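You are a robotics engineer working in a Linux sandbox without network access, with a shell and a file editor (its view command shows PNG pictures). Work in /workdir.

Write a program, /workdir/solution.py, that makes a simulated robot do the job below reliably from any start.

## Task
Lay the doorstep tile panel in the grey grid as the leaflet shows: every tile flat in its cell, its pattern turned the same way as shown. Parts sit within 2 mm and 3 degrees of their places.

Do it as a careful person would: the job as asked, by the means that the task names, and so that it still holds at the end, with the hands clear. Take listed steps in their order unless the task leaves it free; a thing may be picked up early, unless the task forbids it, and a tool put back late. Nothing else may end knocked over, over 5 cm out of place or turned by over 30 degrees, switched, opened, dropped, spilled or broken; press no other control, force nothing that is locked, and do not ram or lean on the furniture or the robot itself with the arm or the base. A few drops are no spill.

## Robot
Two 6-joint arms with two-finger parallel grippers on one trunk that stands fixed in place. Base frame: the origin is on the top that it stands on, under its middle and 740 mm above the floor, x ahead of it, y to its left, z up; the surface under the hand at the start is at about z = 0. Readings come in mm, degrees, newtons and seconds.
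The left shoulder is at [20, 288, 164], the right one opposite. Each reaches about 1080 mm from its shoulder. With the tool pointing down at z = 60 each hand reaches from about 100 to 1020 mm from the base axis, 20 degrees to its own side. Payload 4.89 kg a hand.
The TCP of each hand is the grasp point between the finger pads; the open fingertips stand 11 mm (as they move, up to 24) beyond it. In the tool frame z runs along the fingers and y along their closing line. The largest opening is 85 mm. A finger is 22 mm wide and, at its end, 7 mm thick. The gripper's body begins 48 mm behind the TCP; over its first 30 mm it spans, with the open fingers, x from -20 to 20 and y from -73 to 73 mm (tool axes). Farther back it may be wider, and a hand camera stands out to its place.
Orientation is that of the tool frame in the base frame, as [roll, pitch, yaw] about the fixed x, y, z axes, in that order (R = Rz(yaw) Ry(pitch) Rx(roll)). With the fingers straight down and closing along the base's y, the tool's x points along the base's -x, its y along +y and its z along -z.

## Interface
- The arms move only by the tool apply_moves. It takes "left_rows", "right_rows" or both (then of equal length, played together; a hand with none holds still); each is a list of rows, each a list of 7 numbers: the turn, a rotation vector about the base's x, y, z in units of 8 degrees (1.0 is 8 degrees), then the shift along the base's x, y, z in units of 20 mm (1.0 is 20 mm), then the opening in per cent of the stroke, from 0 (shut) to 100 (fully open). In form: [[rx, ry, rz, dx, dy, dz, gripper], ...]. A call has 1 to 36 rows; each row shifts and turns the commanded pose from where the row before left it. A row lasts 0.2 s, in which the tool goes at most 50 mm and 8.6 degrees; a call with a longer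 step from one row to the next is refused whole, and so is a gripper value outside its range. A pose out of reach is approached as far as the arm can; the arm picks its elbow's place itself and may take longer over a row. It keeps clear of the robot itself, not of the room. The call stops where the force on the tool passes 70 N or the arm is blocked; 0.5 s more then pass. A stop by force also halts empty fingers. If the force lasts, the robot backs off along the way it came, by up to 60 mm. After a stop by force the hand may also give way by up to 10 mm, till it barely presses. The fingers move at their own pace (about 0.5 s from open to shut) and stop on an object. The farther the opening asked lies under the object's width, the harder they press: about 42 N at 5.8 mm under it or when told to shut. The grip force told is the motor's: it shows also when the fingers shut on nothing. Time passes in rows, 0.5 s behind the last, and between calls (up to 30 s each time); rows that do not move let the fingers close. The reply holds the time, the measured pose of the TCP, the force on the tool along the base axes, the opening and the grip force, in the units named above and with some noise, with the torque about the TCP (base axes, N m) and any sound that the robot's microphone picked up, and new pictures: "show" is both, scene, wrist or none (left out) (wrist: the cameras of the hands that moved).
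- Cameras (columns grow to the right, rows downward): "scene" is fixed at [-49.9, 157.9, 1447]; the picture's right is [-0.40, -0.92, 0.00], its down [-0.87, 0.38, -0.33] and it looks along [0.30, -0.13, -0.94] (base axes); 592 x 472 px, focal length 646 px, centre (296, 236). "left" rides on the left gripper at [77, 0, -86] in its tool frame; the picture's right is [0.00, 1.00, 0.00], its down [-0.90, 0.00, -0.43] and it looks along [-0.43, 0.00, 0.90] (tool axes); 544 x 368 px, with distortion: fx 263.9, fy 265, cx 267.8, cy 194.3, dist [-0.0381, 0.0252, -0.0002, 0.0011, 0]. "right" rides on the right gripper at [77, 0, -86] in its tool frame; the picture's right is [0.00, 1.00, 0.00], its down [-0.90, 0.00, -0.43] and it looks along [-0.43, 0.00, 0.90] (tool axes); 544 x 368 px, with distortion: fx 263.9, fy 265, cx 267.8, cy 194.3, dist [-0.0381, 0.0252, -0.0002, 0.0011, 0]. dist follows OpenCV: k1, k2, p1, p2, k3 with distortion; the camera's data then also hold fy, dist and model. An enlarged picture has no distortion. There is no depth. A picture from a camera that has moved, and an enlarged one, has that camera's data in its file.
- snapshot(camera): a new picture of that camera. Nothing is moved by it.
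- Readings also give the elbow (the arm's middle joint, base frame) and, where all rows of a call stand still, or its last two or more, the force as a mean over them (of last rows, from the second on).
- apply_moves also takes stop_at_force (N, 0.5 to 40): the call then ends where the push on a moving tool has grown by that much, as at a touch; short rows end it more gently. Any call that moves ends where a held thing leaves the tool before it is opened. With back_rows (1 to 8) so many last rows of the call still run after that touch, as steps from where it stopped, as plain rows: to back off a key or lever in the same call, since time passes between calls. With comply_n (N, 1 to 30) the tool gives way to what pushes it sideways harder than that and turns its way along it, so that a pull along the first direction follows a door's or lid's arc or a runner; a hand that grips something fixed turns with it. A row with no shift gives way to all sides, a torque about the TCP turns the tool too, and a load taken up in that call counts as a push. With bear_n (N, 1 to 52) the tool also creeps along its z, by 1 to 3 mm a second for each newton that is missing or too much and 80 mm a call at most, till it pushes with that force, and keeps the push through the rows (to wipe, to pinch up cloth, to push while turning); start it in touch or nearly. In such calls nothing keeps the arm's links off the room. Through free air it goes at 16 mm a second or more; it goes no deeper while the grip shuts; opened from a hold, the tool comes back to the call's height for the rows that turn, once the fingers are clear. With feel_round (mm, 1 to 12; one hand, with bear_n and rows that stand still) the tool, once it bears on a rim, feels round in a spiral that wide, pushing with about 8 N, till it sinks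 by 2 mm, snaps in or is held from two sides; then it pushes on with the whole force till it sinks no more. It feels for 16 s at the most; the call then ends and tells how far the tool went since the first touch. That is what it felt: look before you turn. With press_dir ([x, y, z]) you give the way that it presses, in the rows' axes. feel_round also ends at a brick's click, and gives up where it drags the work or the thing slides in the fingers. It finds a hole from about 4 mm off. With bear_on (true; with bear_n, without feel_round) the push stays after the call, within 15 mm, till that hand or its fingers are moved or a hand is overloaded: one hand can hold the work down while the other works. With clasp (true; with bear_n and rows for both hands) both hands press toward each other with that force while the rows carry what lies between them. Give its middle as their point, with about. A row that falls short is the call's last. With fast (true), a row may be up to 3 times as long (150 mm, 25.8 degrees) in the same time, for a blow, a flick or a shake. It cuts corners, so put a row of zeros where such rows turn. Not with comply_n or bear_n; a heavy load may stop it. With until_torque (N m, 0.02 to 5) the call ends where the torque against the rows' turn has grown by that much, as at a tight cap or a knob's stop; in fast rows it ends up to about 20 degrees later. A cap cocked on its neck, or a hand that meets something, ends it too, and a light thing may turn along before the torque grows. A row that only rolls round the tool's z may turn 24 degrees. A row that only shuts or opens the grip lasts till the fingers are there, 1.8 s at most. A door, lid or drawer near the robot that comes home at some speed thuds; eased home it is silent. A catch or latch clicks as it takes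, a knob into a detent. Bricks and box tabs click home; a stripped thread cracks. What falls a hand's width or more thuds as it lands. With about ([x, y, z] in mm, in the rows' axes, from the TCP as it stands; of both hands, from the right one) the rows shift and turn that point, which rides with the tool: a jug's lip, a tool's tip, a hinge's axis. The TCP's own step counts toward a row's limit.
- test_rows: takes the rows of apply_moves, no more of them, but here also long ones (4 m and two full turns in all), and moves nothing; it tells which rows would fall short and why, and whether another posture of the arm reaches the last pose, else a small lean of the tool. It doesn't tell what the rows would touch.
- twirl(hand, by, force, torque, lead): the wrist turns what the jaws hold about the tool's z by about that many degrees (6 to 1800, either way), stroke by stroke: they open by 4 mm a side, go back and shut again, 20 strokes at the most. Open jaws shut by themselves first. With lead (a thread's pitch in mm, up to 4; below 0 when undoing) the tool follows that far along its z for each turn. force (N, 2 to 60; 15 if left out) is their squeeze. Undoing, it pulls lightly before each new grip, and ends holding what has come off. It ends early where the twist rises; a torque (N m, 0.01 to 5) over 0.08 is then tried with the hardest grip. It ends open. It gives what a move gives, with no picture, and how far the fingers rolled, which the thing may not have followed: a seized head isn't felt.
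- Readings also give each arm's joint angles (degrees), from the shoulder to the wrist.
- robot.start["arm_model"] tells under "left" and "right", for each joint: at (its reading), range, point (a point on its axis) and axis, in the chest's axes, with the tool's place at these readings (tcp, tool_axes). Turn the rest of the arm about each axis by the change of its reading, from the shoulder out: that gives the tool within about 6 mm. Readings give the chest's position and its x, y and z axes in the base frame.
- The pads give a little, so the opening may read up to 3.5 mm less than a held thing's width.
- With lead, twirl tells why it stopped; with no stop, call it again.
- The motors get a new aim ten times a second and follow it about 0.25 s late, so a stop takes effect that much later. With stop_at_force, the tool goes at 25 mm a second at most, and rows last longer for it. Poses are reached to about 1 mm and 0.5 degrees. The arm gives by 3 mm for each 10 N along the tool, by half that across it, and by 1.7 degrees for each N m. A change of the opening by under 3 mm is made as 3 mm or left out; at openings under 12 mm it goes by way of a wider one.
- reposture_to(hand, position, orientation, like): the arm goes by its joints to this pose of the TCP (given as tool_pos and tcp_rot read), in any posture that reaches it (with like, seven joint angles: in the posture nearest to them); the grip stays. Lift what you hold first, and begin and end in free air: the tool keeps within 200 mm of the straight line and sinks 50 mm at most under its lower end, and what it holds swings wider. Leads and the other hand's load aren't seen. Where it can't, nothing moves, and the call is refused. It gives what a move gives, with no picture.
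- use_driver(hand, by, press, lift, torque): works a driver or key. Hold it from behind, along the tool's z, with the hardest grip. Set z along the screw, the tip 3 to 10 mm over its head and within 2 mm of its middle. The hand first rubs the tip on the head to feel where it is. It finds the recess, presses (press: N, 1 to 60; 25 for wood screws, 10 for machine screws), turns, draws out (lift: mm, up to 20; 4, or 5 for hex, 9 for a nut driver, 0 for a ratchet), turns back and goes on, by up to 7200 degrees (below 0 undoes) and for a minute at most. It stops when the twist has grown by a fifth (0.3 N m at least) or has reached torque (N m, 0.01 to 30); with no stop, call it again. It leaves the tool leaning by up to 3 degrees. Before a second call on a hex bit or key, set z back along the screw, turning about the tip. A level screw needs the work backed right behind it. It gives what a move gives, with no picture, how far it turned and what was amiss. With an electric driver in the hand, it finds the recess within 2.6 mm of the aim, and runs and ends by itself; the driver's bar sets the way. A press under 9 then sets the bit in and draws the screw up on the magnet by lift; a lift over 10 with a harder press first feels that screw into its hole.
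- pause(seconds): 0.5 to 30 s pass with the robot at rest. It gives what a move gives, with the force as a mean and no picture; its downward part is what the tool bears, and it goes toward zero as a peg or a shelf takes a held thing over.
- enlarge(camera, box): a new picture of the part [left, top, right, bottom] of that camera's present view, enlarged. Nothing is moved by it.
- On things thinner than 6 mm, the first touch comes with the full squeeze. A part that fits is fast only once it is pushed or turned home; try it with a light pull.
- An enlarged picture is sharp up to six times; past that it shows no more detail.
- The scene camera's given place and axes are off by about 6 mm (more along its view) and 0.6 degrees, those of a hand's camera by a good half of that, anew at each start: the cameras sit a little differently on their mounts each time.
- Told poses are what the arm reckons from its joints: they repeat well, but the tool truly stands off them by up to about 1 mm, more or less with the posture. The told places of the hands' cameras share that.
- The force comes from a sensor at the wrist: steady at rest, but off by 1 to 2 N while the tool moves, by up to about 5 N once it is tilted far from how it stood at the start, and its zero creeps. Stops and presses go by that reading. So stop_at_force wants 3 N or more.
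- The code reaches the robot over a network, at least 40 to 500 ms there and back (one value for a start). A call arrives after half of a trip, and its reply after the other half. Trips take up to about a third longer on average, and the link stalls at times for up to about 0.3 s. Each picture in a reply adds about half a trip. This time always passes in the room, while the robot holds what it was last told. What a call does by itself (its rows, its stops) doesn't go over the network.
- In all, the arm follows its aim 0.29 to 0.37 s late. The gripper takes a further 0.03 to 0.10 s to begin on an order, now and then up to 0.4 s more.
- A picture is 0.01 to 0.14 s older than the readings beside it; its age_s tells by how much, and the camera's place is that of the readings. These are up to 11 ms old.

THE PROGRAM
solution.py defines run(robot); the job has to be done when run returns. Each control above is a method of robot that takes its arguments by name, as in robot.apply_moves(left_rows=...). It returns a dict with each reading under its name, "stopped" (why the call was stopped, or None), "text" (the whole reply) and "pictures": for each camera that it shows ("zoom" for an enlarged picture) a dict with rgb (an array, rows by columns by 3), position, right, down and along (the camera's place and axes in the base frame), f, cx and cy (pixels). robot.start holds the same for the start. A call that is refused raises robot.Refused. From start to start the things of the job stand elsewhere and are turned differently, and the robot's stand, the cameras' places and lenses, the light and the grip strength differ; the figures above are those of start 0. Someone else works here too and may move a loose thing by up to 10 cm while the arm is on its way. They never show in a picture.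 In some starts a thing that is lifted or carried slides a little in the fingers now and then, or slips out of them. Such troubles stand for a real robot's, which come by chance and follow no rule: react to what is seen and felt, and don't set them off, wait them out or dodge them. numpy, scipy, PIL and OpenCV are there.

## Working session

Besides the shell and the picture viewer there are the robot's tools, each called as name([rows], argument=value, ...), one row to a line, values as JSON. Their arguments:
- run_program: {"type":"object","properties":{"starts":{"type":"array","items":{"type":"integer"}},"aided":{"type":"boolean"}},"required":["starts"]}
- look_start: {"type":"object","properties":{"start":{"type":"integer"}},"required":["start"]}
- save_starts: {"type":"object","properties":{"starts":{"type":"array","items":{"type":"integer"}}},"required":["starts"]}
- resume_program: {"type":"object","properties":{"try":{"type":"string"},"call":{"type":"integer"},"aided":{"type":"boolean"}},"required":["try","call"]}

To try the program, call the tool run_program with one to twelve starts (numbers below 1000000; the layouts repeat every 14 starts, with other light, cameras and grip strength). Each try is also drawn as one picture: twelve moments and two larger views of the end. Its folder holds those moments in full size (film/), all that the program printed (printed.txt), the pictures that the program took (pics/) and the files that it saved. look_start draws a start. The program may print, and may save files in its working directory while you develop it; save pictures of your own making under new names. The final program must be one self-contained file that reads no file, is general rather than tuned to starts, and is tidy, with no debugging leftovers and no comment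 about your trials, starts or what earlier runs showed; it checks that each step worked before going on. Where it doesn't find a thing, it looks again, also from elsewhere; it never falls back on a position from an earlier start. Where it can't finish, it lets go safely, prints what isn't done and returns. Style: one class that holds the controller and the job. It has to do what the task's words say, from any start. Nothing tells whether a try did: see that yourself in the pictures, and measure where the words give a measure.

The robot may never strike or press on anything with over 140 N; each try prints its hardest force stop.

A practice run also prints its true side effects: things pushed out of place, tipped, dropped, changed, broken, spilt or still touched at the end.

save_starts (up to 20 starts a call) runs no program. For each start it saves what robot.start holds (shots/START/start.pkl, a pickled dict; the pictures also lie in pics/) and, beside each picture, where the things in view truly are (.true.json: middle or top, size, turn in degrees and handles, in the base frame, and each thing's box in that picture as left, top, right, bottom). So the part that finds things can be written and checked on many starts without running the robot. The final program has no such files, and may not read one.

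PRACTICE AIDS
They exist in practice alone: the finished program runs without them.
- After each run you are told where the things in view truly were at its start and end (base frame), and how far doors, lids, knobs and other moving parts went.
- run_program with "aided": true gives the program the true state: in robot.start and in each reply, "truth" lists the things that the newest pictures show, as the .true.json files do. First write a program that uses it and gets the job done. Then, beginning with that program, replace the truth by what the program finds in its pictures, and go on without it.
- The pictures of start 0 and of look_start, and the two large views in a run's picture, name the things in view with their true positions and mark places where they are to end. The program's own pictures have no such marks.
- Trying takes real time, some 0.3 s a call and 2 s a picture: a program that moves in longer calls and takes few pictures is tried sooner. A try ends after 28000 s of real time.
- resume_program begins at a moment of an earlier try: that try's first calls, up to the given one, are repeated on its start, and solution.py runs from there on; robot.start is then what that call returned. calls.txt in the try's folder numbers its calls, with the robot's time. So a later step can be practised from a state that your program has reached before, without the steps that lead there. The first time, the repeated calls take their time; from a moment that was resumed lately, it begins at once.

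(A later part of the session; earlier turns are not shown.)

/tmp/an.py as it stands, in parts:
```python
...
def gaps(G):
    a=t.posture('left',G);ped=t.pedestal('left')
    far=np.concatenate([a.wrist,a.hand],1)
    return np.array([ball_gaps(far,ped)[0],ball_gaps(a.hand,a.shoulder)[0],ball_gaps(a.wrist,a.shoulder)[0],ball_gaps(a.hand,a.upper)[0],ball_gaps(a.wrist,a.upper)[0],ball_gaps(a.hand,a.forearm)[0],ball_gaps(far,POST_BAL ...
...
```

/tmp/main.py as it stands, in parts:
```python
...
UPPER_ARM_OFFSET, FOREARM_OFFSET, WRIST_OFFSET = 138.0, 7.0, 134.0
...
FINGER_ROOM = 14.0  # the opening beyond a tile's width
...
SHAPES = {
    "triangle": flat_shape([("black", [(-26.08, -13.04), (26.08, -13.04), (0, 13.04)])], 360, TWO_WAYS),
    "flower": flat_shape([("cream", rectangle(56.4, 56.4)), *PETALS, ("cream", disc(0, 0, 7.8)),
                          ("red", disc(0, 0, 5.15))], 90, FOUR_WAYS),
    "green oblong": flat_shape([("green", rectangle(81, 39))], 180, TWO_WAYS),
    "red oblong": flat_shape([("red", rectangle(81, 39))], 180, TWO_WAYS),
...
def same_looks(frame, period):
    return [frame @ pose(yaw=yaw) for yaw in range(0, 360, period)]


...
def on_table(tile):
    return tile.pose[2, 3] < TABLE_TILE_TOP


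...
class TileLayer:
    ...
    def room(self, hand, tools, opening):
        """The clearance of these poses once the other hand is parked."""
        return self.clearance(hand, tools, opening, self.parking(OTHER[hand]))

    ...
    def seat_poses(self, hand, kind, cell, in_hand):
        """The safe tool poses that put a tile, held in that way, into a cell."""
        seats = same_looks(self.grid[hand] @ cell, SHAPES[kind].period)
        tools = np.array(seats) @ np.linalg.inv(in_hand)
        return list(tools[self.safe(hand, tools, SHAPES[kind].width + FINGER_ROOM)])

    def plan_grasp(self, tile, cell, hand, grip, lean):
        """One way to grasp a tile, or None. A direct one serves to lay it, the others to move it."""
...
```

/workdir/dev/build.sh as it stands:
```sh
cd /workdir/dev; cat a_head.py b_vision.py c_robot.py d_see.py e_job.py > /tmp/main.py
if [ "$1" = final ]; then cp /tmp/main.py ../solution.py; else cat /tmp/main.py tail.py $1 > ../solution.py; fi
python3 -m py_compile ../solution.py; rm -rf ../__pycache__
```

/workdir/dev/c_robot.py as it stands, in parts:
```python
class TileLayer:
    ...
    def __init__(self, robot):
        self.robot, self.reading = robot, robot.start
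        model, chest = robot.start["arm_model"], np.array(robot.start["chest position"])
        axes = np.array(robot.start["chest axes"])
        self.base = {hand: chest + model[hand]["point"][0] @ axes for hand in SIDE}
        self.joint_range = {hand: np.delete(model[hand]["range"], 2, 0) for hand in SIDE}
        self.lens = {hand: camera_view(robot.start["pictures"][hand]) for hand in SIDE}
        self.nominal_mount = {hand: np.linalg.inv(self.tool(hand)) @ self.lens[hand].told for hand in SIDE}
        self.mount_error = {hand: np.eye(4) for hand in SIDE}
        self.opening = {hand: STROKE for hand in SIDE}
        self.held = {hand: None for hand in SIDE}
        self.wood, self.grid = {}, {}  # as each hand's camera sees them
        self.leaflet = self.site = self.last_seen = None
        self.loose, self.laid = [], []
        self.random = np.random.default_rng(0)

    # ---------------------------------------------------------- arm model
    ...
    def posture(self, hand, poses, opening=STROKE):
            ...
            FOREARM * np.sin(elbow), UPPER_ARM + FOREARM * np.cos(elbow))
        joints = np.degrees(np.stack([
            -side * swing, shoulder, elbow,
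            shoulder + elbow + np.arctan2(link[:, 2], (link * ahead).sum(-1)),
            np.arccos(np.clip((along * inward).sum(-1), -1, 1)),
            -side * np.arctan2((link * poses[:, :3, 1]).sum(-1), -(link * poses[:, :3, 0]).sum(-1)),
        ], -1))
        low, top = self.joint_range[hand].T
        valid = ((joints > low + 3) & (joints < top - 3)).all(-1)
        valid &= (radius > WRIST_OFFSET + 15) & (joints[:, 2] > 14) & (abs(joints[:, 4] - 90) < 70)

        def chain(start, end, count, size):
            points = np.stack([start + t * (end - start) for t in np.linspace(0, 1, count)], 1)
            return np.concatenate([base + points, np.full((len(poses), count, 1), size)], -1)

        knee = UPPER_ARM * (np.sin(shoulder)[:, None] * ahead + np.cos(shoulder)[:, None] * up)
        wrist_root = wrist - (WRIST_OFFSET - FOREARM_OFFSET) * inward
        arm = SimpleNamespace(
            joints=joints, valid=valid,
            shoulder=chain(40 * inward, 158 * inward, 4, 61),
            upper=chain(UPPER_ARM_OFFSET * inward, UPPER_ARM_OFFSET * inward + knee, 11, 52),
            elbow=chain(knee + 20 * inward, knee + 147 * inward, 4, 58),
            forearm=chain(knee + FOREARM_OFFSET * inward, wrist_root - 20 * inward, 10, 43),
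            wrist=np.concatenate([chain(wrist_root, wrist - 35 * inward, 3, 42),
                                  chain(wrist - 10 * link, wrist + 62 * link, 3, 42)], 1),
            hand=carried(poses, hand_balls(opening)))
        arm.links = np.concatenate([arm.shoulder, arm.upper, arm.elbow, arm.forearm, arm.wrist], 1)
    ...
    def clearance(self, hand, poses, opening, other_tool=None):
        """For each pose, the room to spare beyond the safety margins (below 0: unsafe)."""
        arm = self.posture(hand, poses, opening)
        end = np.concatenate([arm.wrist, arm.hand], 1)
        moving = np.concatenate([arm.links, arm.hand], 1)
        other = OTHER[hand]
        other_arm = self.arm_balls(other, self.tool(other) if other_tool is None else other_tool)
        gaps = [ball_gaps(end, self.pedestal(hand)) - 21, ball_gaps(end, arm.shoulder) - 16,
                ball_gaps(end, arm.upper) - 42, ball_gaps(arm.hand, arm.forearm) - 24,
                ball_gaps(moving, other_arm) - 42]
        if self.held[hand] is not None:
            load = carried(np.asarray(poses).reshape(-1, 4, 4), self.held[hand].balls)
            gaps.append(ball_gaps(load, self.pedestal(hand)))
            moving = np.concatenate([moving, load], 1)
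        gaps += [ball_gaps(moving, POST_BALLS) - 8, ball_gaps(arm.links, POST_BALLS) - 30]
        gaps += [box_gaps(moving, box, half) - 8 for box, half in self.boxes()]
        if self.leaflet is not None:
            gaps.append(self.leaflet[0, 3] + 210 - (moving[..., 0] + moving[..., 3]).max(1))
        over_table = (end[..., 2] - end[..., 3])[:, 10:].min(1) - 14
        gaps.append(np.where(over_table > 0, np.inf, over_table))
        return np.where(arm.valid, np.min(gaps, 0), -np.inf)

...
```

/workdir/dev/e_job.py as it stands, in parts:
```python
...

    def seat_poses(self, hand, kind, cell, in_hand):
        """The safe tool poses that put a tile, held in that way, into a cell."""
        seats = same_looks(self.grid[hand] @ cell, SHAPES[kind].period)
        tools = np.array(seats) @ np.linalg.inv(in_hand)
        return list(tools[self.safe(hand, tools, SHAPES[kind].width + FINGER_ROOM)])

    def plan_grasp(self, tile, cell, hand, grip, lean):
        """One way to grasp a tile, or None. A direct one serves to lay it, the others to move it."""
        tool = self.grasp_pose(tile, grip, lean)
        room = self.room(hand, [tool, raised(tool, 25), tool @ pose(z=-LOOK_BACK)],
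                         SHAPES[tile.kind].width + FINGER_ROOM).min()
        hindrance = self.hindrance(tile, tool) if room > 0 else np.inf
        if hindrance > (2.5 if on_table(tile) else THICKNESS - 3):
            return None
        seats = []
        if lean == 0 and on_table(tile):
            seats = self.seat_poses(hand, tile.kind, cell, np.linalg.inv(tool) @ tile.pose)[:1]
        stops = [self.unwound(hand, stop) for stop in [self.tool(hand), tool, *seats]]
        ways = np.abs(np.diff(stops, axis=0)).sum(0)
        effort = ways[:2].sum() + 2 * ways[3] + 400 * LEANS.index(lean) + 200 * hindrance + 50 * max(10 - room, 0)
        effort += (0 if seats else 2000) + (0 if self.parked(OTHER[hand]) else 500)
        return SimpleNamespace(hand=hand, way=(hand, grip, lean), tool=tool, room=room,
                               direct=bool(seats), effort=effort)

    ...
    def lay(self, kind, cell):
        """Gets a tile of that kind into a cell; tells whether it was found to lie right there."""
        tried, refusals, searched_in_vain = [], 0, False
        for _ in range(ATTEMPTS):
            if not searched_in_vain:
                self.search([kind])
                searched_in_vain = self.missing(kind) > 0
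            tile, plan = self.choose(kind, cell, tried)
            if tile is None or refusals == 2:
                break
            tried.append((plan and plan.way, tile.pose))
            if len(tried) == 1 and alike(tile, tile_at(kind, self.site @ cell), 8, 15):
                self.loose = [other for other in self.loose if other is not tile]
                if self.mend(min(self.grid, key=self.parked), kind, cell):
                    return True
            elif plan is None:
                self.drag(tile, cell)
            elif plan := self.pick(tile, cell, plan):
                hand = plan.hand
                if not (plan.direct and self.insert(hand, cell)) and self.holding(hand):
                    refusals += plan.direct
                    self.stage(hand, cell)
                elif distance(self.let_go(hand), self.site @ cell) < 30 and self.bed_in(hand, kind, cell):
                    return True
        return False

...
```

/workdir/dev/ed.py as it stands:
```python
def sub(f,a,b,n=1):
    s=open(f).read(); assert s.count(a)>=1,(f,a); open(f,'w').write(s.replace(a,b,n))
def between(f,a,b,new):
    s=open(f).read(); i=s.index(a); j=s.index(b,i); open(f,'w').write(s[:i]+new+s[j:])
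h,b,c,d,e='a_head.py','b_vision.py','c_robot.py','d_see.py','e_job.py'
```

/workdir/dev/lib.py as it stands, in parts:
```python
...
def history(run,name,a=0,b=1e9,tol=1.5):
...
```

```bash
cd /workdir/dev; cat > /tmp/e1.py <<'E'
exec(open('ed.py').read())
sub(c,'''        valid = ((joints > low + 3) & (joints < top - 3)).all(-1)
        valid &= (radius > WRIST_OFFSET + 15) & (joints[:, 2] > 14) & (abs(joints[:, 4] - 90) < 70)
''','''        angles_left = np.c_[joints - low - 3, top - 3 - joints, joints[:, 2] - 14, 70 - abs(joints[:, 4] - 90)]
        slack = np.minimum(3 * angles_left.min(1), radius - WRIST_OFFSET - 15)
''')
sub(c,'joints=joints, valid=valid,','joints=joints, slack=np.where(slack > -9, slack, -np.inf),')
sub(c,'''        gaps.append(np.where(over_table > 0, np.inf, over_table))
        return np.where(arm.valid, np.min(gaps, 0), -np.inf)''','''        return np.min([*gaps, arm.slack, np.where(over_table > 0, np.inf, over_table)], 0)''')
sub(c,"self.loose, self.laid = [], []\n","self.loose, self.laid = [], []\n        self.shunned = []  # ways of holding a tile that didn't get it into the present cell\n")
between(e,'    def seat_poses(self','    def plan_grasp(self','''    def seat_poses(self, hand, kind, cell, in_hand, margin=0):
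        """The safe tool poses that put a tile, held in that way, into a cell."""
        seats = same_looks(self.grid[hand] @ cell, SHAPES[kind].period)
        tools = np.array(seats) @ np.linalg.inv(in_hand)
        return list(tools[self.room(hand, tools, SHAPES[kind].width + FINGER_ROOM) > margin])

''')
sub(e,'''        if lean == 0 and on_table(tile):
            seats = self.seat_poses(hand, tile.kind, cell, np.linalg.inv(tool) @ tile.pose)[:1]''','''        if lean == 0 and on_table(tile) and (hand, grip, lean) not in self.shunned:
            seats = self.seat_poses(hand, tile.kind, cell, np.linalg.inv(tool) @ tile.pose, 15)[:1]''')
sub(e,"tried, refusals, searched_in_vain = [], 0, False","tried, self.shunned, searched_in_vain = [], [], False")
sub(e,"if tile is None or refusals == 2:","if tile is None or len(self.shunned) == 3:")
sub(e,"                    refusals += plan.direct\n","                    if plan.direct:\n                        self.shunned.append(plan.way)\n")
E
python3 /tmp/e1.py && sh build.sh; grep -n "\.valid" *.py | head; python3 plan_test.py 0 1 2 3 4 5 6 7 8 9 10 11 12 13
```

```text
0 trian:30 | trian:30 | green[85, 286] DRAG left [ 90. -30.] [-23.  -6.] 1s
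1 red o:30 | sawto:15 | sawto:15 | fan:30
2 trian:15 | flowe:30 | green:30 | fan:30
3 trian:15 | trian:15 | trian:15 | green[194, 436] DRAG left [180. -30.] [93. 25.] 2s | sawto[142, -282] DRAG right [-105.  -30.] [46. 12.] 1s | fan:30
4 trian:30 | flowe:15 | red o:15 | sawto:15 | sawto:15 | fan:30
5 trian:15 | trian[313, -121] DRAG right [75.  0.] [-12. -21.] 1s | red o:15 | sawto:15 | fan:15
6 trian:15 | trian:30 | flowe:15 | sawto:45 | fan:15 | fan:45
7 trian:30 | trian[124, 507] DRAG left [60. 60.] [ 93. -25.] 2s | green:15 | sawto:30 | fan:30
8 trian:45 | trian[76, 308] DRAG left [-75.  60.] [93. 25.] 3s | sawto:15
9 trian:15 | trian:15 | trian:15 | red o:45 | fan:30 | fan:45
10 flowe:15 | green:30 | red o:30 | sawto:45
11 red o:15 | sawto:30 | fan:15 | fan:15
12 trian:15 | trian:15 | red o[186, -380] DRAG right [-165.  -30.] [ 46. -12.] 1s | sawto:30 | fan:30
13 trian:15 | trian[126, 15] DRAG right [-15.  15.] [23.  6.] 1s | red o:15 | sawto:15 | sawto:30 | fan:15
```

run_program(starts=[42,43,45,47,51,53,54,55,44], aided=true)

```text
start 42: the program ran to its end; ended at 998 s after 698 calls; force stops 0; side effects: none; picture: runs/019_start42/film.png
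truly, at the start (base frame, mm): flower tile middle [448.0, -173.0, 6.0], turned 124.0 degrees; black triangle tile middle [254.0, 168.0, 6.0], turned 3.0 degrees; black triangle tile middle [96.0, 4.0, 6.0], turned -117.0 degrees; black triangle tile middle [137.0, -128.0, 6.0], turned 13.0 degrees; red oblong tile middle [179.0, -23.0, 6.0], turned 51.0 degrees; green oblong tile middle [253.0, -217.0, 6.0], turned -29.0 degrees; red oblong tile middle [390.0, -399.0, 6.0], turned -19.0 degrees; green oblong tile middle [85.0, 286.0, 6.0], turned 36.0 degrees; blue fan tile middle [484.0, 74.0, 6.0], turned -117.0 degrees; blue fan tile middle [502.0, 360.0, 6.0], turned 3.0 degrees; blue fan tile middle [473.0, -298.0, 6.0], turned 19.0 degrees; blue fan tile middle [434.0, 224.0, 6.0], turned -170.0 degrees; sawtooth border tile middle [326.0, -317.0, 6.0], turned -91.0 degrees; sawtooth border tile middle [353.0, 225.0, 6.0], turned -14.0 degrees; leaflet middle [653.0, -28.0, 133.0], turned -90.0 degrees
truly, at the end (base frame, mm): flower tile middle [321.0, -10.0, 12.0], turned 135.0 degrees; black triangle tile middle [343.0, -32.0, 12.0], turned -90.0 degrees; black triangle tile middle [343.0, 13.0, 12.0], turned -1.0 degrees; black triangle tile middle [297.0, -33.0, 12.0], turned -180.0 degrees; black triangle tile middle [297.0, 13.0, 12.0], turned 89.0 degrees; red oblong tile middle [257.0, -10.0, 12.0], turned 90.0 degrees; green oblong tile middle [320.0, -73.0, 12.0], turned 0.0 degrees; red oblong tile middle [383.0, -10.0, 12.0], turned -90.0 degrees; green oblong tile middle [320.0, 53.0, 12.0], turned 0.0 degrees; blue fan tile middle [257.0, 53.0, 12.0], turned 90.0 degrees; blue fan tile middle [383.0, 53.0, 12.0], turned 0.0 degrees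; blue fan tile middle [383.0, -74.0, 12.0], turned -90.0 degrees; blue fan tile middle [257.0, -73.0, 12.0], turned 180.0 degrees; sawtooth border tile middle [320.0, 88.0, 12.0], turned 90.0 degrees; sawtooth border tile middle [320.0, -108.0, 12.0], turned -90.0 degrees

start 43: the program ran to its end; ended at 1214 s after 687 calls; force stops 0; side effects: none; picture: runs/019_start43/film.png
truly, at the start (base frame, mm): flower tile middle [420.0, -199.0, 6.0], turned 119.0 degrees; black triangle tile middle [388.0, 170.0, 6.0], turned 119.0 degrees; black triangle tile middle [136.0, 67.0, 6.0], turned 36.0 degrees; black triangle tile middle [496.0, -285.0, 6.0], turned -179.0 degrees; red oblong tile middle [219.0, 366.0, 6.0], turned 121.0 degrees; green oblong tile middle [294.0, -216.0, 6.0], turned -91.0 degrees; red oblong tile middle [365.0, -477.0, 6.0], turned 92.0 degrees; blue fan tile middle [469.0, 78.0, 6.0], turned -59.0 degrees; blue fan tile middle [482.0, 249.0, 6.0], turned 131.0 degrees; blue fan tile middle [146.0, -321.0, 6.0], turned 154.0 degrees; blue fan tile middle [484.0, -17.0, 6.0], turned 11.0 degrees; sawtooth border tile middle [292.0, -355.0, 6.0], turned -89.0 degrees; sawtooth border tile middle [137.0, 202.0, 6.0], turned -137.0 degrees; leaflet middle [628.0, -69.0, 133.0], turned -90.0 degrees
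truly, at the end (base frame, mm): flower tile middle [321.0, -10.0, 12.0], turned 135.0 degrees; black triangle tile middle [343.0, 13.0, 12.0], turned 0.0 degrees; black triangle tile middle [342.0, -33.0, 12.0], turned -90.0 degrees; black triangle tile middle [298.0, -33.0, 12.0], turned 180.0 degrees; black triangle tile middle [297.0, 13.0, 12.0], turned 90.0 degrees; red oblong tile middle [383.0, -10.0, 12.0], turned 91.0 degrees; green oblong tile middle [320.0, -73.0, 12.0], turned 179.0 degrees; red oblong tile middle [257.0, -10.0, 12.0], turned 90.0 degrees; green oblong tile middle [320.0, 53.0, 12.0], turned 0.0 degrees; blue fan tile middle [257.0, -73.0, 12.0], turned 180.0 degrees; blue fan tile middle [383.0, 53.0, 12.0], turned 0.0 degrees; blue fan tile middle [383.0, -73.0, 12.0], turned -90.0 degrees; sawtooth border tile middle [320.0, 88.0, 12.0], turned 90.0 degrees; sawtooth border tile middle [320.0, -108.0, 12.0], turned -90.0 degrees

start 45: the program ran to its end; ended at 1319 s after 910 calls; force stops 0; side effects: none; picture: runs/019_start45/film.png
truly, at the start (base frame, mm): flower tile middle [405.0, -247.0, 6.0], turned 55.0 degrees; black triangle tile middle [8.0, 240.0, 6.0], turned -54.0 degrees; black triangle tile middle [117.0, 74.0, 6.0], turned -107.0 degrees; black triangle tile middle [187.0, -173.0, 6.0], turned -156.0 degrees; black triangle tile middle [21.0, -169.0, 6.0], turned -46.0 degrees; red oblong tile middle [-15.0, 122.0, 6.0], turned -63.0 degrees; green oblong tile middle [289.0, -188.0, 6.0], turned -26.0 degrees; red oblong tile middle [389.0, -371.0, 6.0], turned 18.0 degrees; blue fan tile middle [408.0, -24.0, 6.0], turned -79.0 degrees; blue fan tile middle [415.0, 135.0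, 6.0], turned 138.0 degrees; blue fan tile middle [200.0, -349.0, 6.0], turned -36.0 degrees; blue fan tile middle [461.0, 384.0, 6.0], turned 57.0 degrees; sawtooth border tile middle [142.0, -282.0, 6.0], turned 83.0 degrees; sawtooth border tile middle [369.0, 341.0, 6.0], turned -2.0 degrees; leaflet middle [570.0, 28.0, 133.0], turned -91.0 degrees
truly, at the end (base frame, mm): flower tile middle [270.0, 40.0, 12.0], turned 44.0 degrees; black triangle tile middle [248.0, 63.0, 12.0], turned 90.0 degrees; black triangle tile middle [292.0, 17.0, 12.0], turned -90.0 degrees; black triangle tile middle [248.0, 17.0, 12.0], turned 180.0 degrees; black triangle tile middle [292.0, 63.0, 12.0], turned 0.0 degrees; red oblong tile middle [333.0, 40.0, 12.0], turned -90.0 degrees; green oblong tile middle [270.0, -23.0, 12.0], turned 0.0 degrees; red oblong tile middle [207.0, 40.0, 12.0], turned 90.0 degrees; green oblong tile middle [270.0, 103.0, 12.0], turned 0.0 degrees; blue fan tile middle [207.0, -23.0, 12.0], turned -180.0 degrees; blue fan tile middle [207.0, 103.0, 12.0], turned 90.0 degrees; blue fan tile middle [333.0, 103.0, 12.0], turned 0.0 degrees; blue fan tile middle [333.0, -23.0, 12.0], turned -90.0 degrees; sawtooth border tile middle [270.0, 138.0, 12.0], turned 90.0 degrees; sawtooth border tile middle [270.0, -59.0, 12.0], turned -90.0 degrees

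start 47: the program ran to its end; ended at 1203 s after 812 calls; force stops 0; side effects: none; picture: runs/019_start47/film.png
truly, at the start (base frame, mm): flower tile middle [328.0, -203.0, 6.0], turned -3.0 degrees; black triangle tile middle [324.0, 248.0, 6.0], turned -132.0 degrees; black triangle tile middle [457.0, 288.0, 6.0], turned 40.0 degrees; black triangle tile middle [238.0, -245.0, 6.0], turned 71.0 degrees; black triangle tile middle [315.0, -109.0, 6.0], turned -146.0 degrees; green oblong tile middle [464.0, -56.0, 6.0], turned 39.0 degrees; red oblong tile middle [108.0, 91.0, 6.0], turned -13.0 degrees; green oblong tile middle [479.0, 54.0, 6.0], turned -31.0 degrees; blue fan tile middle [71.0, 187.0, 6.0], turned 80.0 degrees; blue fan tile middle [390.0, 294.0, 6.0], turned 83.0 degrees; blue fan tile middle [405.0, -165.0, 6.0], turned -146.0 degrees; blue fan tile middle [395.0, 218.0, 6.0], turned 161.0 degrees; sawtooth border tile middle [333.0, -355.0, 6.0], turned 94.0 degrees; sawtooth border tile middle [288.0, 362.0, 6.0], turned 78.0 degrees; leaflet middle [643.0, 23.0, 133.0], turned -89.0 degrees
truly, at the end (base frame, mm): flower tile middle [320.0, 40.0, 12.0], turned -45.0 degrees; black triangle tile middle [297.0, 17.0, 12.0], turned -180.0 degrees; black triangle tile middle [343.0, 17.0, 12.0], turned -90.0 degrees; black triangle tile middle [343.0, 63.0, 12.0], turned 0.0 degrees; black triangle tile middle [297.0, 62.0, 12.0], turned 90.0 degrees; red oblong tile middle [257.0, 40.0, 12.0], turned 90.0 degrees; green oblong tile middle [320.0, 102.0, 12.0], turned 180.0 degrees; red oblong tile middle [383.0, 40.0, 12.0], turned -89.0 degrees; green oblong tile middle [320.0, -23.0, 12.0], turned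 0.0 degrees; blue fan tile middle [383.0, 103.0, 12.0], turned -1.0 degrees; blue fan tile middle [257.0, 103.0, 12.0], turned 90.0 degrees; blue fan tile middle [383.0, -23.0, 12.0], turned -90.0 degrees; blue fan tile middle [257.0, -24.0, 12.0], turned 180.0 degrees; sawtooth border tile middle [320.0, -59.0, 12.0], turned -90.0 degrees; sawtooth border tile middle [320.0, 138.0, 12.0], turned 90.0 degrees

start 51: the program ran to its end; ended at 1127 s after 793 calls; force stops 0; side effects: none; picture: runs/019_start51/film.png
truly, at the start (base frame, mm): flower tile middle [414.0, -208.0, 6.0], turned -43.0 degrees; black triangle tile middle [206.0, 225.0, 6.0], turned -165.0 degrees; black triangle tile middle [117.0, 51.0, 6.0], turned 125.0 degrees; black triangle tile middle [139.0, -87.0, 6.0], turned 73.0 degrees; red oblong tile middle [65.0, 293.0, 6.0], turned -60.0 degrees; green oblong tile middle [-6.0, -245.0, 6.0], turned -86.0 degrees; red oblong tile middle [220.0, -207.0, 6.0], turned -170.0 degrees; green oblong tile middle [348.0, 338.0, 6.0], turned 180.0 degrees; blue fan tile middle [396.0, 200.0, 6.0], turned -118.0 degrees; blue fan tile middle [553.0, 292.0, 6.0], turned 12.0 degrees; blue fan tile middle [426.0, 19.0, 6.0], turned -80.0 degrees; sawtooth border tile middle [383.0, -383.0, 6.0], turned -13.0 degrees; sawtooth border tile middle [316.0, 487.0, 6.0], turned 13.0 degrees; leaflet middle [588.0, 13.0, 133.0], turned -91.0 degrees
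truly, at the end (base frame, mm): flower tile middle [270.0, 40.0, 12.0], turned -45.0 degrees; black triangle tile middle [247.0, 63.0, 12.0], turned 90.0 degrees; black triangle tile middle [293.0, 17.0, 12.0], turned -90.0 degrees; black triangle tile middle [248.0, 17.0, 12.0], turned -180.0 degrees; black triangle tile middle [293.0, 62.0, 12.0], turned 0.0 degrees; red oblong tile middle [333.0, 40.0, 12.0], turned -90.0 degrees; green oblong tile middle [270.0, 102.0, 12.0], turned 0.0 degrees; red oblong tile middle [207.0, 40.0, 12.0], turned -90.0 degrees; green oblong tile middle [270.0, -23.0, 12.0], turned -180.0 degrees; blue fan tile middle [207.0, 103.0, 12.0], turned 91.0 degrees; blue fan tile middle [332.0, -23.0, 12.0], turned -90.0 degrees; blue fan tile middle [333.0, 103.0, 12.0], turned 0.0 degrees; blue fan tile middle [207.0, -23.0, 12.0], turned 180.0 degrees; sawtooth border tile middle [270.0, -58.0, 12.0], turned -90.0 degrees; sawtooth border tile middle [270.0, 138.0, 12.0], turned 90.0 degrees

start 53: the program ran to its end; ended at 1065 s after 727 calls; force stops 0; side effects: none; picture: runs/019_start53/film.png
truly, at the start (base frame, mm): flower tile middle [465.0, -97.0, 6.0], turned -177.0 degrees; black triangle tile middle [481.0, 267.0, 6.0], turned 11.0 degrees; black triangle tile middle [283.0, -266.0, 6.0], turned -31.0 degrees; black triangle tile middle [480.0, 79.0, 6.0], turned 145.0 degrees; red oblong tile middle [524.0, 420.0, 6.0], turned -14.0 degrees; green oblong tile middle [262.0, -191.0, 6.0], turned -23.0 degrees; green oblong tile middle [247.0, 224.0, 6.0], turned 174.0 degrees; blue fan tile middle [300.0, -384.0, 6.0], turned -16.0 degrees; blue fan tile middle [392.0, 217.0, 6.0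], turned -142.0 degrees; sawtooth border tile middle [461.0, -321.0, 6.0], turned -70.0 degrees; sawtooth border tile middle [241.0, 406.0, 6.0], turned -69.0 degrees; leaflet middle [645.0, -12.0, 133.0], turned -91.0 degrees
truly, at the end (base frame, mm): flower tile middle [321.0, 40.0, 12.0], turned -135.0 degrees; black triangle tile middle [297.0, 17.0, 12.0], turned 180.0 degrees; black triangle tile middle [297.0, 63.0, 12.0], turned 89.0 degrees; black triangle tile middle [343.0, 62.0, 12.0], turned 0.0 degrees; black triangle tile middle [343.0, 17.0, 12.0], turned -89.0 degrees; red oblong tile middle [257.0, 40.0, 12.0], turned -90.0 degrees; green oblong tile middle [320.0, -23.0, 12.0], turned 0.0 degrees; red oblong tile middle [383.0, 40.0, 12.0], turned -90.0 degrees; green oblong tile middle [320.0, 103.0, 12.0], turned 180.0 degrees; blue fan tile middle [257.0, -24.0, 12.0], turned 180.0 degrees; blue fan tile middle [383.0, -23.0, 12.0], turned -90.0 degrees; blue fan tile middle [383.0, 103.0, 12.0], turned 0.0 degrees; blue fan tile middle [257.0, 103.0, 12.0], turned 90.0 degrees; sawtooth border tile middle [320.0, -58.0, 12.0], turned -90.0 degrees; sawtooth border tile middle [320.0, 138.0, 12.0], turned 90.0 degrees

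start 54: the program ran to its end; ended at 1177 s after 737 calls; force stops 0; side effects: none; picture: runs/019_start54/film.png
truly, at the start (base frame, mm): flower tile middle [438.0, 45.0, 6.0], turned -93.0 degrees; black triangle tile middle [258.0, 286.0, 6.0], turned 57.0 degrees; black triangle tile middle [251.0, 209.0, 6.0], turned 57.0 degrees; black triangle tile middle [424.0, -194.0, 6.0], turned -177.0 degrees; red oblong tile middle [-13.0, 147.0, 6.0], turned 134.0 degrees; green oblong tile middle [432.0, -283.0, 6.0], turned -102.0 degrees; red oblong tile middle [186.0, -380.0, 6.0], turned -37.0 degrees; blue fan tile middle [423.0, 157.0, 6.0], turned -50.0 degrees; blue fan tile middle [386.0, 392.0, 6.0], turned -31.0 degrees; blue fan tile middle [408.0, -124.0, 6.0], turned -40.0 degrees; sawtooth border tile middle [270.0, -238.0, 6.0], turned -36.0 degrees; sawtooth border tile middle [267.0, 412.0, 6.0], turned -140.0 degrees; leaflet middle [593.0, 51.0, 133.0], turned -87.0 degrees
truly, at the end (base frame, mm): flower tile middle [270.0, 40.0, 12.0], turned -135.0 degrees; black triangle tile middle [293.0, 63.0, 12.0], turned 0.0 degrees; black triangle tile middle [293.0, 18.0, 12.0], turned -90.0 degrees; black triangle tile middle [247.0, 63.0, 12.0], turned 90.0 degrees; black triangle tile middle [247.0, 17.0, 12.0], turned -179.0 degrees; red oblong tile middle [207.0, 40.0, 12.0], turned 90.0 degrees; green oblong tile middle [270.0, 103.0, 12.0], turned -180.0 degrees; red oblong tile middle [333.0, 40.0, 12.0], turned -90.0 degrees; green oblong tile middle [270.0, -23.0, 12.0], turned -180.0 degrees; blue fan tile middle [207.0, 103.0, 12.0], turned 91.0 degrees; blue fan tile middle [333.0, -23.0, 12.0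], turned -90.0 degrees; blue fan tile middle [207.0, -23.0, 12.0], turned -180.0 degrees; blue fan tile middle [333.0, 103.0, 12.0], turned 0.0 degrees; sawtooth border tile middle [270.0, -58.0, 12.0], turned -90.0 degrees; sawtooth border tile middle [270.0, 138.0, 12.0], turned 90.0 degrees

start 55: the program ran to its end; ended at 1105 s after 733 calls; force stops 0; side effects: none; picture: runs/019_start55/film.png
truly, at the start (base frame, mm): flower tile middle [479.0, -54.0, 6.0], turned 160.0 degrees; black triangle tile middle [45.0, 144.0, 6.0], turned -160.0 degrees; black triangle tile middle [303.0, -150.0, 6.0], turned -160.0 degrees; black triangle tile middle [114.0, 12.0, 6.0], turned -30.0 degrees; red oblong tile middle [291.0, 312.0, 6.0], turned -6.0 degrees; green oblong tile middle [577.0, -269.0, 6.0], turned 80.0 degrees; red oblong tile middle [318.0, -285.0, 6.0], turned -179.0 degrees; green oblong tile middle [128.0, 100.0, 6.0], turned -134.0 degrees; blue fan tile middle [253.0, 563.0, 6.0], turned -74.0 degrees; blue fan tile middle [546.0, 395.0, 6.0], turned -115.0 degrees; blue fan tile middle [338.0, 488.0, 6.0], turned -148.0 degrees; sawtooth border tile middle [198.0, -356.0, 6.0], turned 160.0 degrees; sawtooth border tile middle [256.0, 410.0, 6.0], turned -107.0 degrees; leaflet middle [634.0, 55.0, 133.0], turned -90.0 degrees
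truly, at the end (base frame, mm): flower tile middle [321.0, 90.0, 12.0], turned 135.0 degrees; black triangle tile middle [343.0, 67.0, 12.0], turned -90.0 degrees; black triangle tile middle [343.0, 112.0, 12.0], turned 0.0 degrees; black triangle tile middle [298.0, 67.0, 12.0], turned 180.0 degrees; black triangle tile middle [297.0, 112.0, 12.0], turned 90.0 degrees; red oblong tile middle [383.0, 90.0, 12.0], turned -90.0 degrees; green oblong tile middle [320.0, 153.0, 12.0], turned 0.0 degrees; red oblong tile middle [257.0, 90.0, 12.0], turned -90.0 degrees; green oblong tile middle [320.0, 27.0, 12.0], turned -180.0 degrees; blue fan tile middle [383.0, 153.0, 12.0], turned 0.0 degrees; blue fan tile middle [383.0, 27.0, 12.0], turned -90.0 degrees; blue fan tile middle [257.0, 153.0, 12.0], turned 90.0 degrees; blue fan tile middle [257.0, 27.0, 12.0], turned 180.0 degrees; sawtooth border tile middle [320.0, 188.0, 12.0], turned 90.0 degrees; sawtooth border tile middle [320.0, -8.0, 12.0], turned -90.0 degrees

start 44: the program ran to its end; ended at 1045 s after 708 calls; force stops 0; side effects: none; picture: runs/019_start44/film.png
truly, at the start (base frame, mm): flower tile middle [201.0, -390.0, 6.0], turned -58.0 degrees; black triangle tile middle [153.0, -41.0, 6.0], turned -76.0 degrees; black triangle tile middle [167.0, 56.0, 6.0], turned -127.0 degrees; black triangle tile middle [422.0, -274.0, 6.0], turned 174.0 degrees; black triangle tile middle [236.0, -293.0, 6.0], turned -94.0 degrees; green oblong tile middle [93.0, -142.0, 6.0], turned 26.0 degrees; red oblong tile middle [509.0, -446.0, 6.0], turned -171.0 degrees; green oblong tile middle [255.0, 354.0, 6.0], turned -158.0 degrees; blue fan tile middle [467.0, -87.0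, 6.0], turned 64.0 degrees; blue fan tile middle [581.0, 185.0, 6.0], turned 165.0 degrees; blue fan tile middle [31.0, -231.0, 6.0], turned -58.0 degrees; blue fan tile middle [480.0, -165.0, 6.0], turned 52.0 degrees; sawtooth border tile middle [329.0, -500.0, 6.0], turned 84.0 degrees; sawtooth border tile middle [243.0, 186.0, 6.0], turned -121.0 degrees; leaflet middle [636.0, -84.0, 133.0], turned -90.0 degrees
truly, at the end (base frame, mm): flower tile middle [320.0, -110.0, 12.0], turned -44.0 degrees; black triangle tile middle [298.0, -133.0, 12.0], turned -180.0 degrees; black triangle tile middle [343.0, -87.0, 12.0], turned 1.0 degrees; black triangle tile middle [343.0, -133.0, 12.0], turned -90.0 degrees; black triangle tile middle [297.0, -87.0, 12.0], turned 90.0 degrees; red oblong tile middle [257.0, -110.0, 12.0], turned 90.0 degrees; green oblong tile middle [320.0, -173.0, 12.0], turned 0.0 degrees; red oblong tile middle [383.0, -110.0, 12.0], turned -90.0 degrees; green oblong tile middle [320.0, -47.0, 12.0], turned -180.0 degrees; blue fan tile middle [256.0, -47.0, 12.0], turned 90.0 degrees; blue fan tile middle [383.0, -173.0, 12.0], turned -90.0 degrees; blue fan tile middle [383.0, -47.0, 12.0], turned -1.0 degrees; sawtooth border tile middle [320.0, -208.0, 12.0], turned -90.0 degrees; sawtooth border tile middle [320.0, -12.0, 12.0], turned 90.0 degrees
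```

```bash
cd /workdir/dev; ls /workdir/runs/019_start43; python3 s.py $(cd /workdir/runs; ls -d 019*); python3 -c "
exec(open('lib.py').read());history('019_start43','fan',450)"
```

```text
calls.txt
film
film.png
log.txt
out.pkl
pics
printed.txt
solution.py
019_start42 gre@321:pT0pT0gpspr check@648 m
019_start43 check@637 m
019_start44 fan@529:p!Ivpr fan@610:psp!0vpr check@668
019_start45 gre@335:gggpspr red@417:p!Ivp!Ir^r^r^r^Bvpspr red@556:gpspr saw@649:ggpspr check@870
019_start47 tri@210:gpr flo@252:p!0vpr gre@329:p0p0vp!0vpr saw@478:p!Ivpr fan@580:p!Ivpr fan@659:p!Ivpr check@762 m
019_start51 gre@336:p!Ivpspr red@429:gpspr fan@589:p!Ivpspr check@753
019_start53 saw@391:p!IrBvpspr saw@471:ps!vpr check@677 m
019_start54 gre@303:p0p0vpr red@390:ggpspr check@687 m
019_start55 tri@216:gpr saw@473:psp!Ivgpr check@693
@508 v125 [258, 55, 29] 90; @512 v127 [258, 52, 19] 91; @523 v129 [257, 53, 12] 90; @542 v132 [257, -71, 28] 180; @546 v134 [256, -73, 20] 180; @557 v136 [257, -73, 12] 180; @578 v139 [383, -73, 30] -90; @582 v141 [383, -73, 18] -90; @587 v143 [383, -73, 12] -90; @612 v146 [250, -221, 6] 154; @621 v147 [383, 53, 28] 0; @625 v149 [383, 53, 20] 0; @630 v151 [383, 53, 12] 0; 
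```

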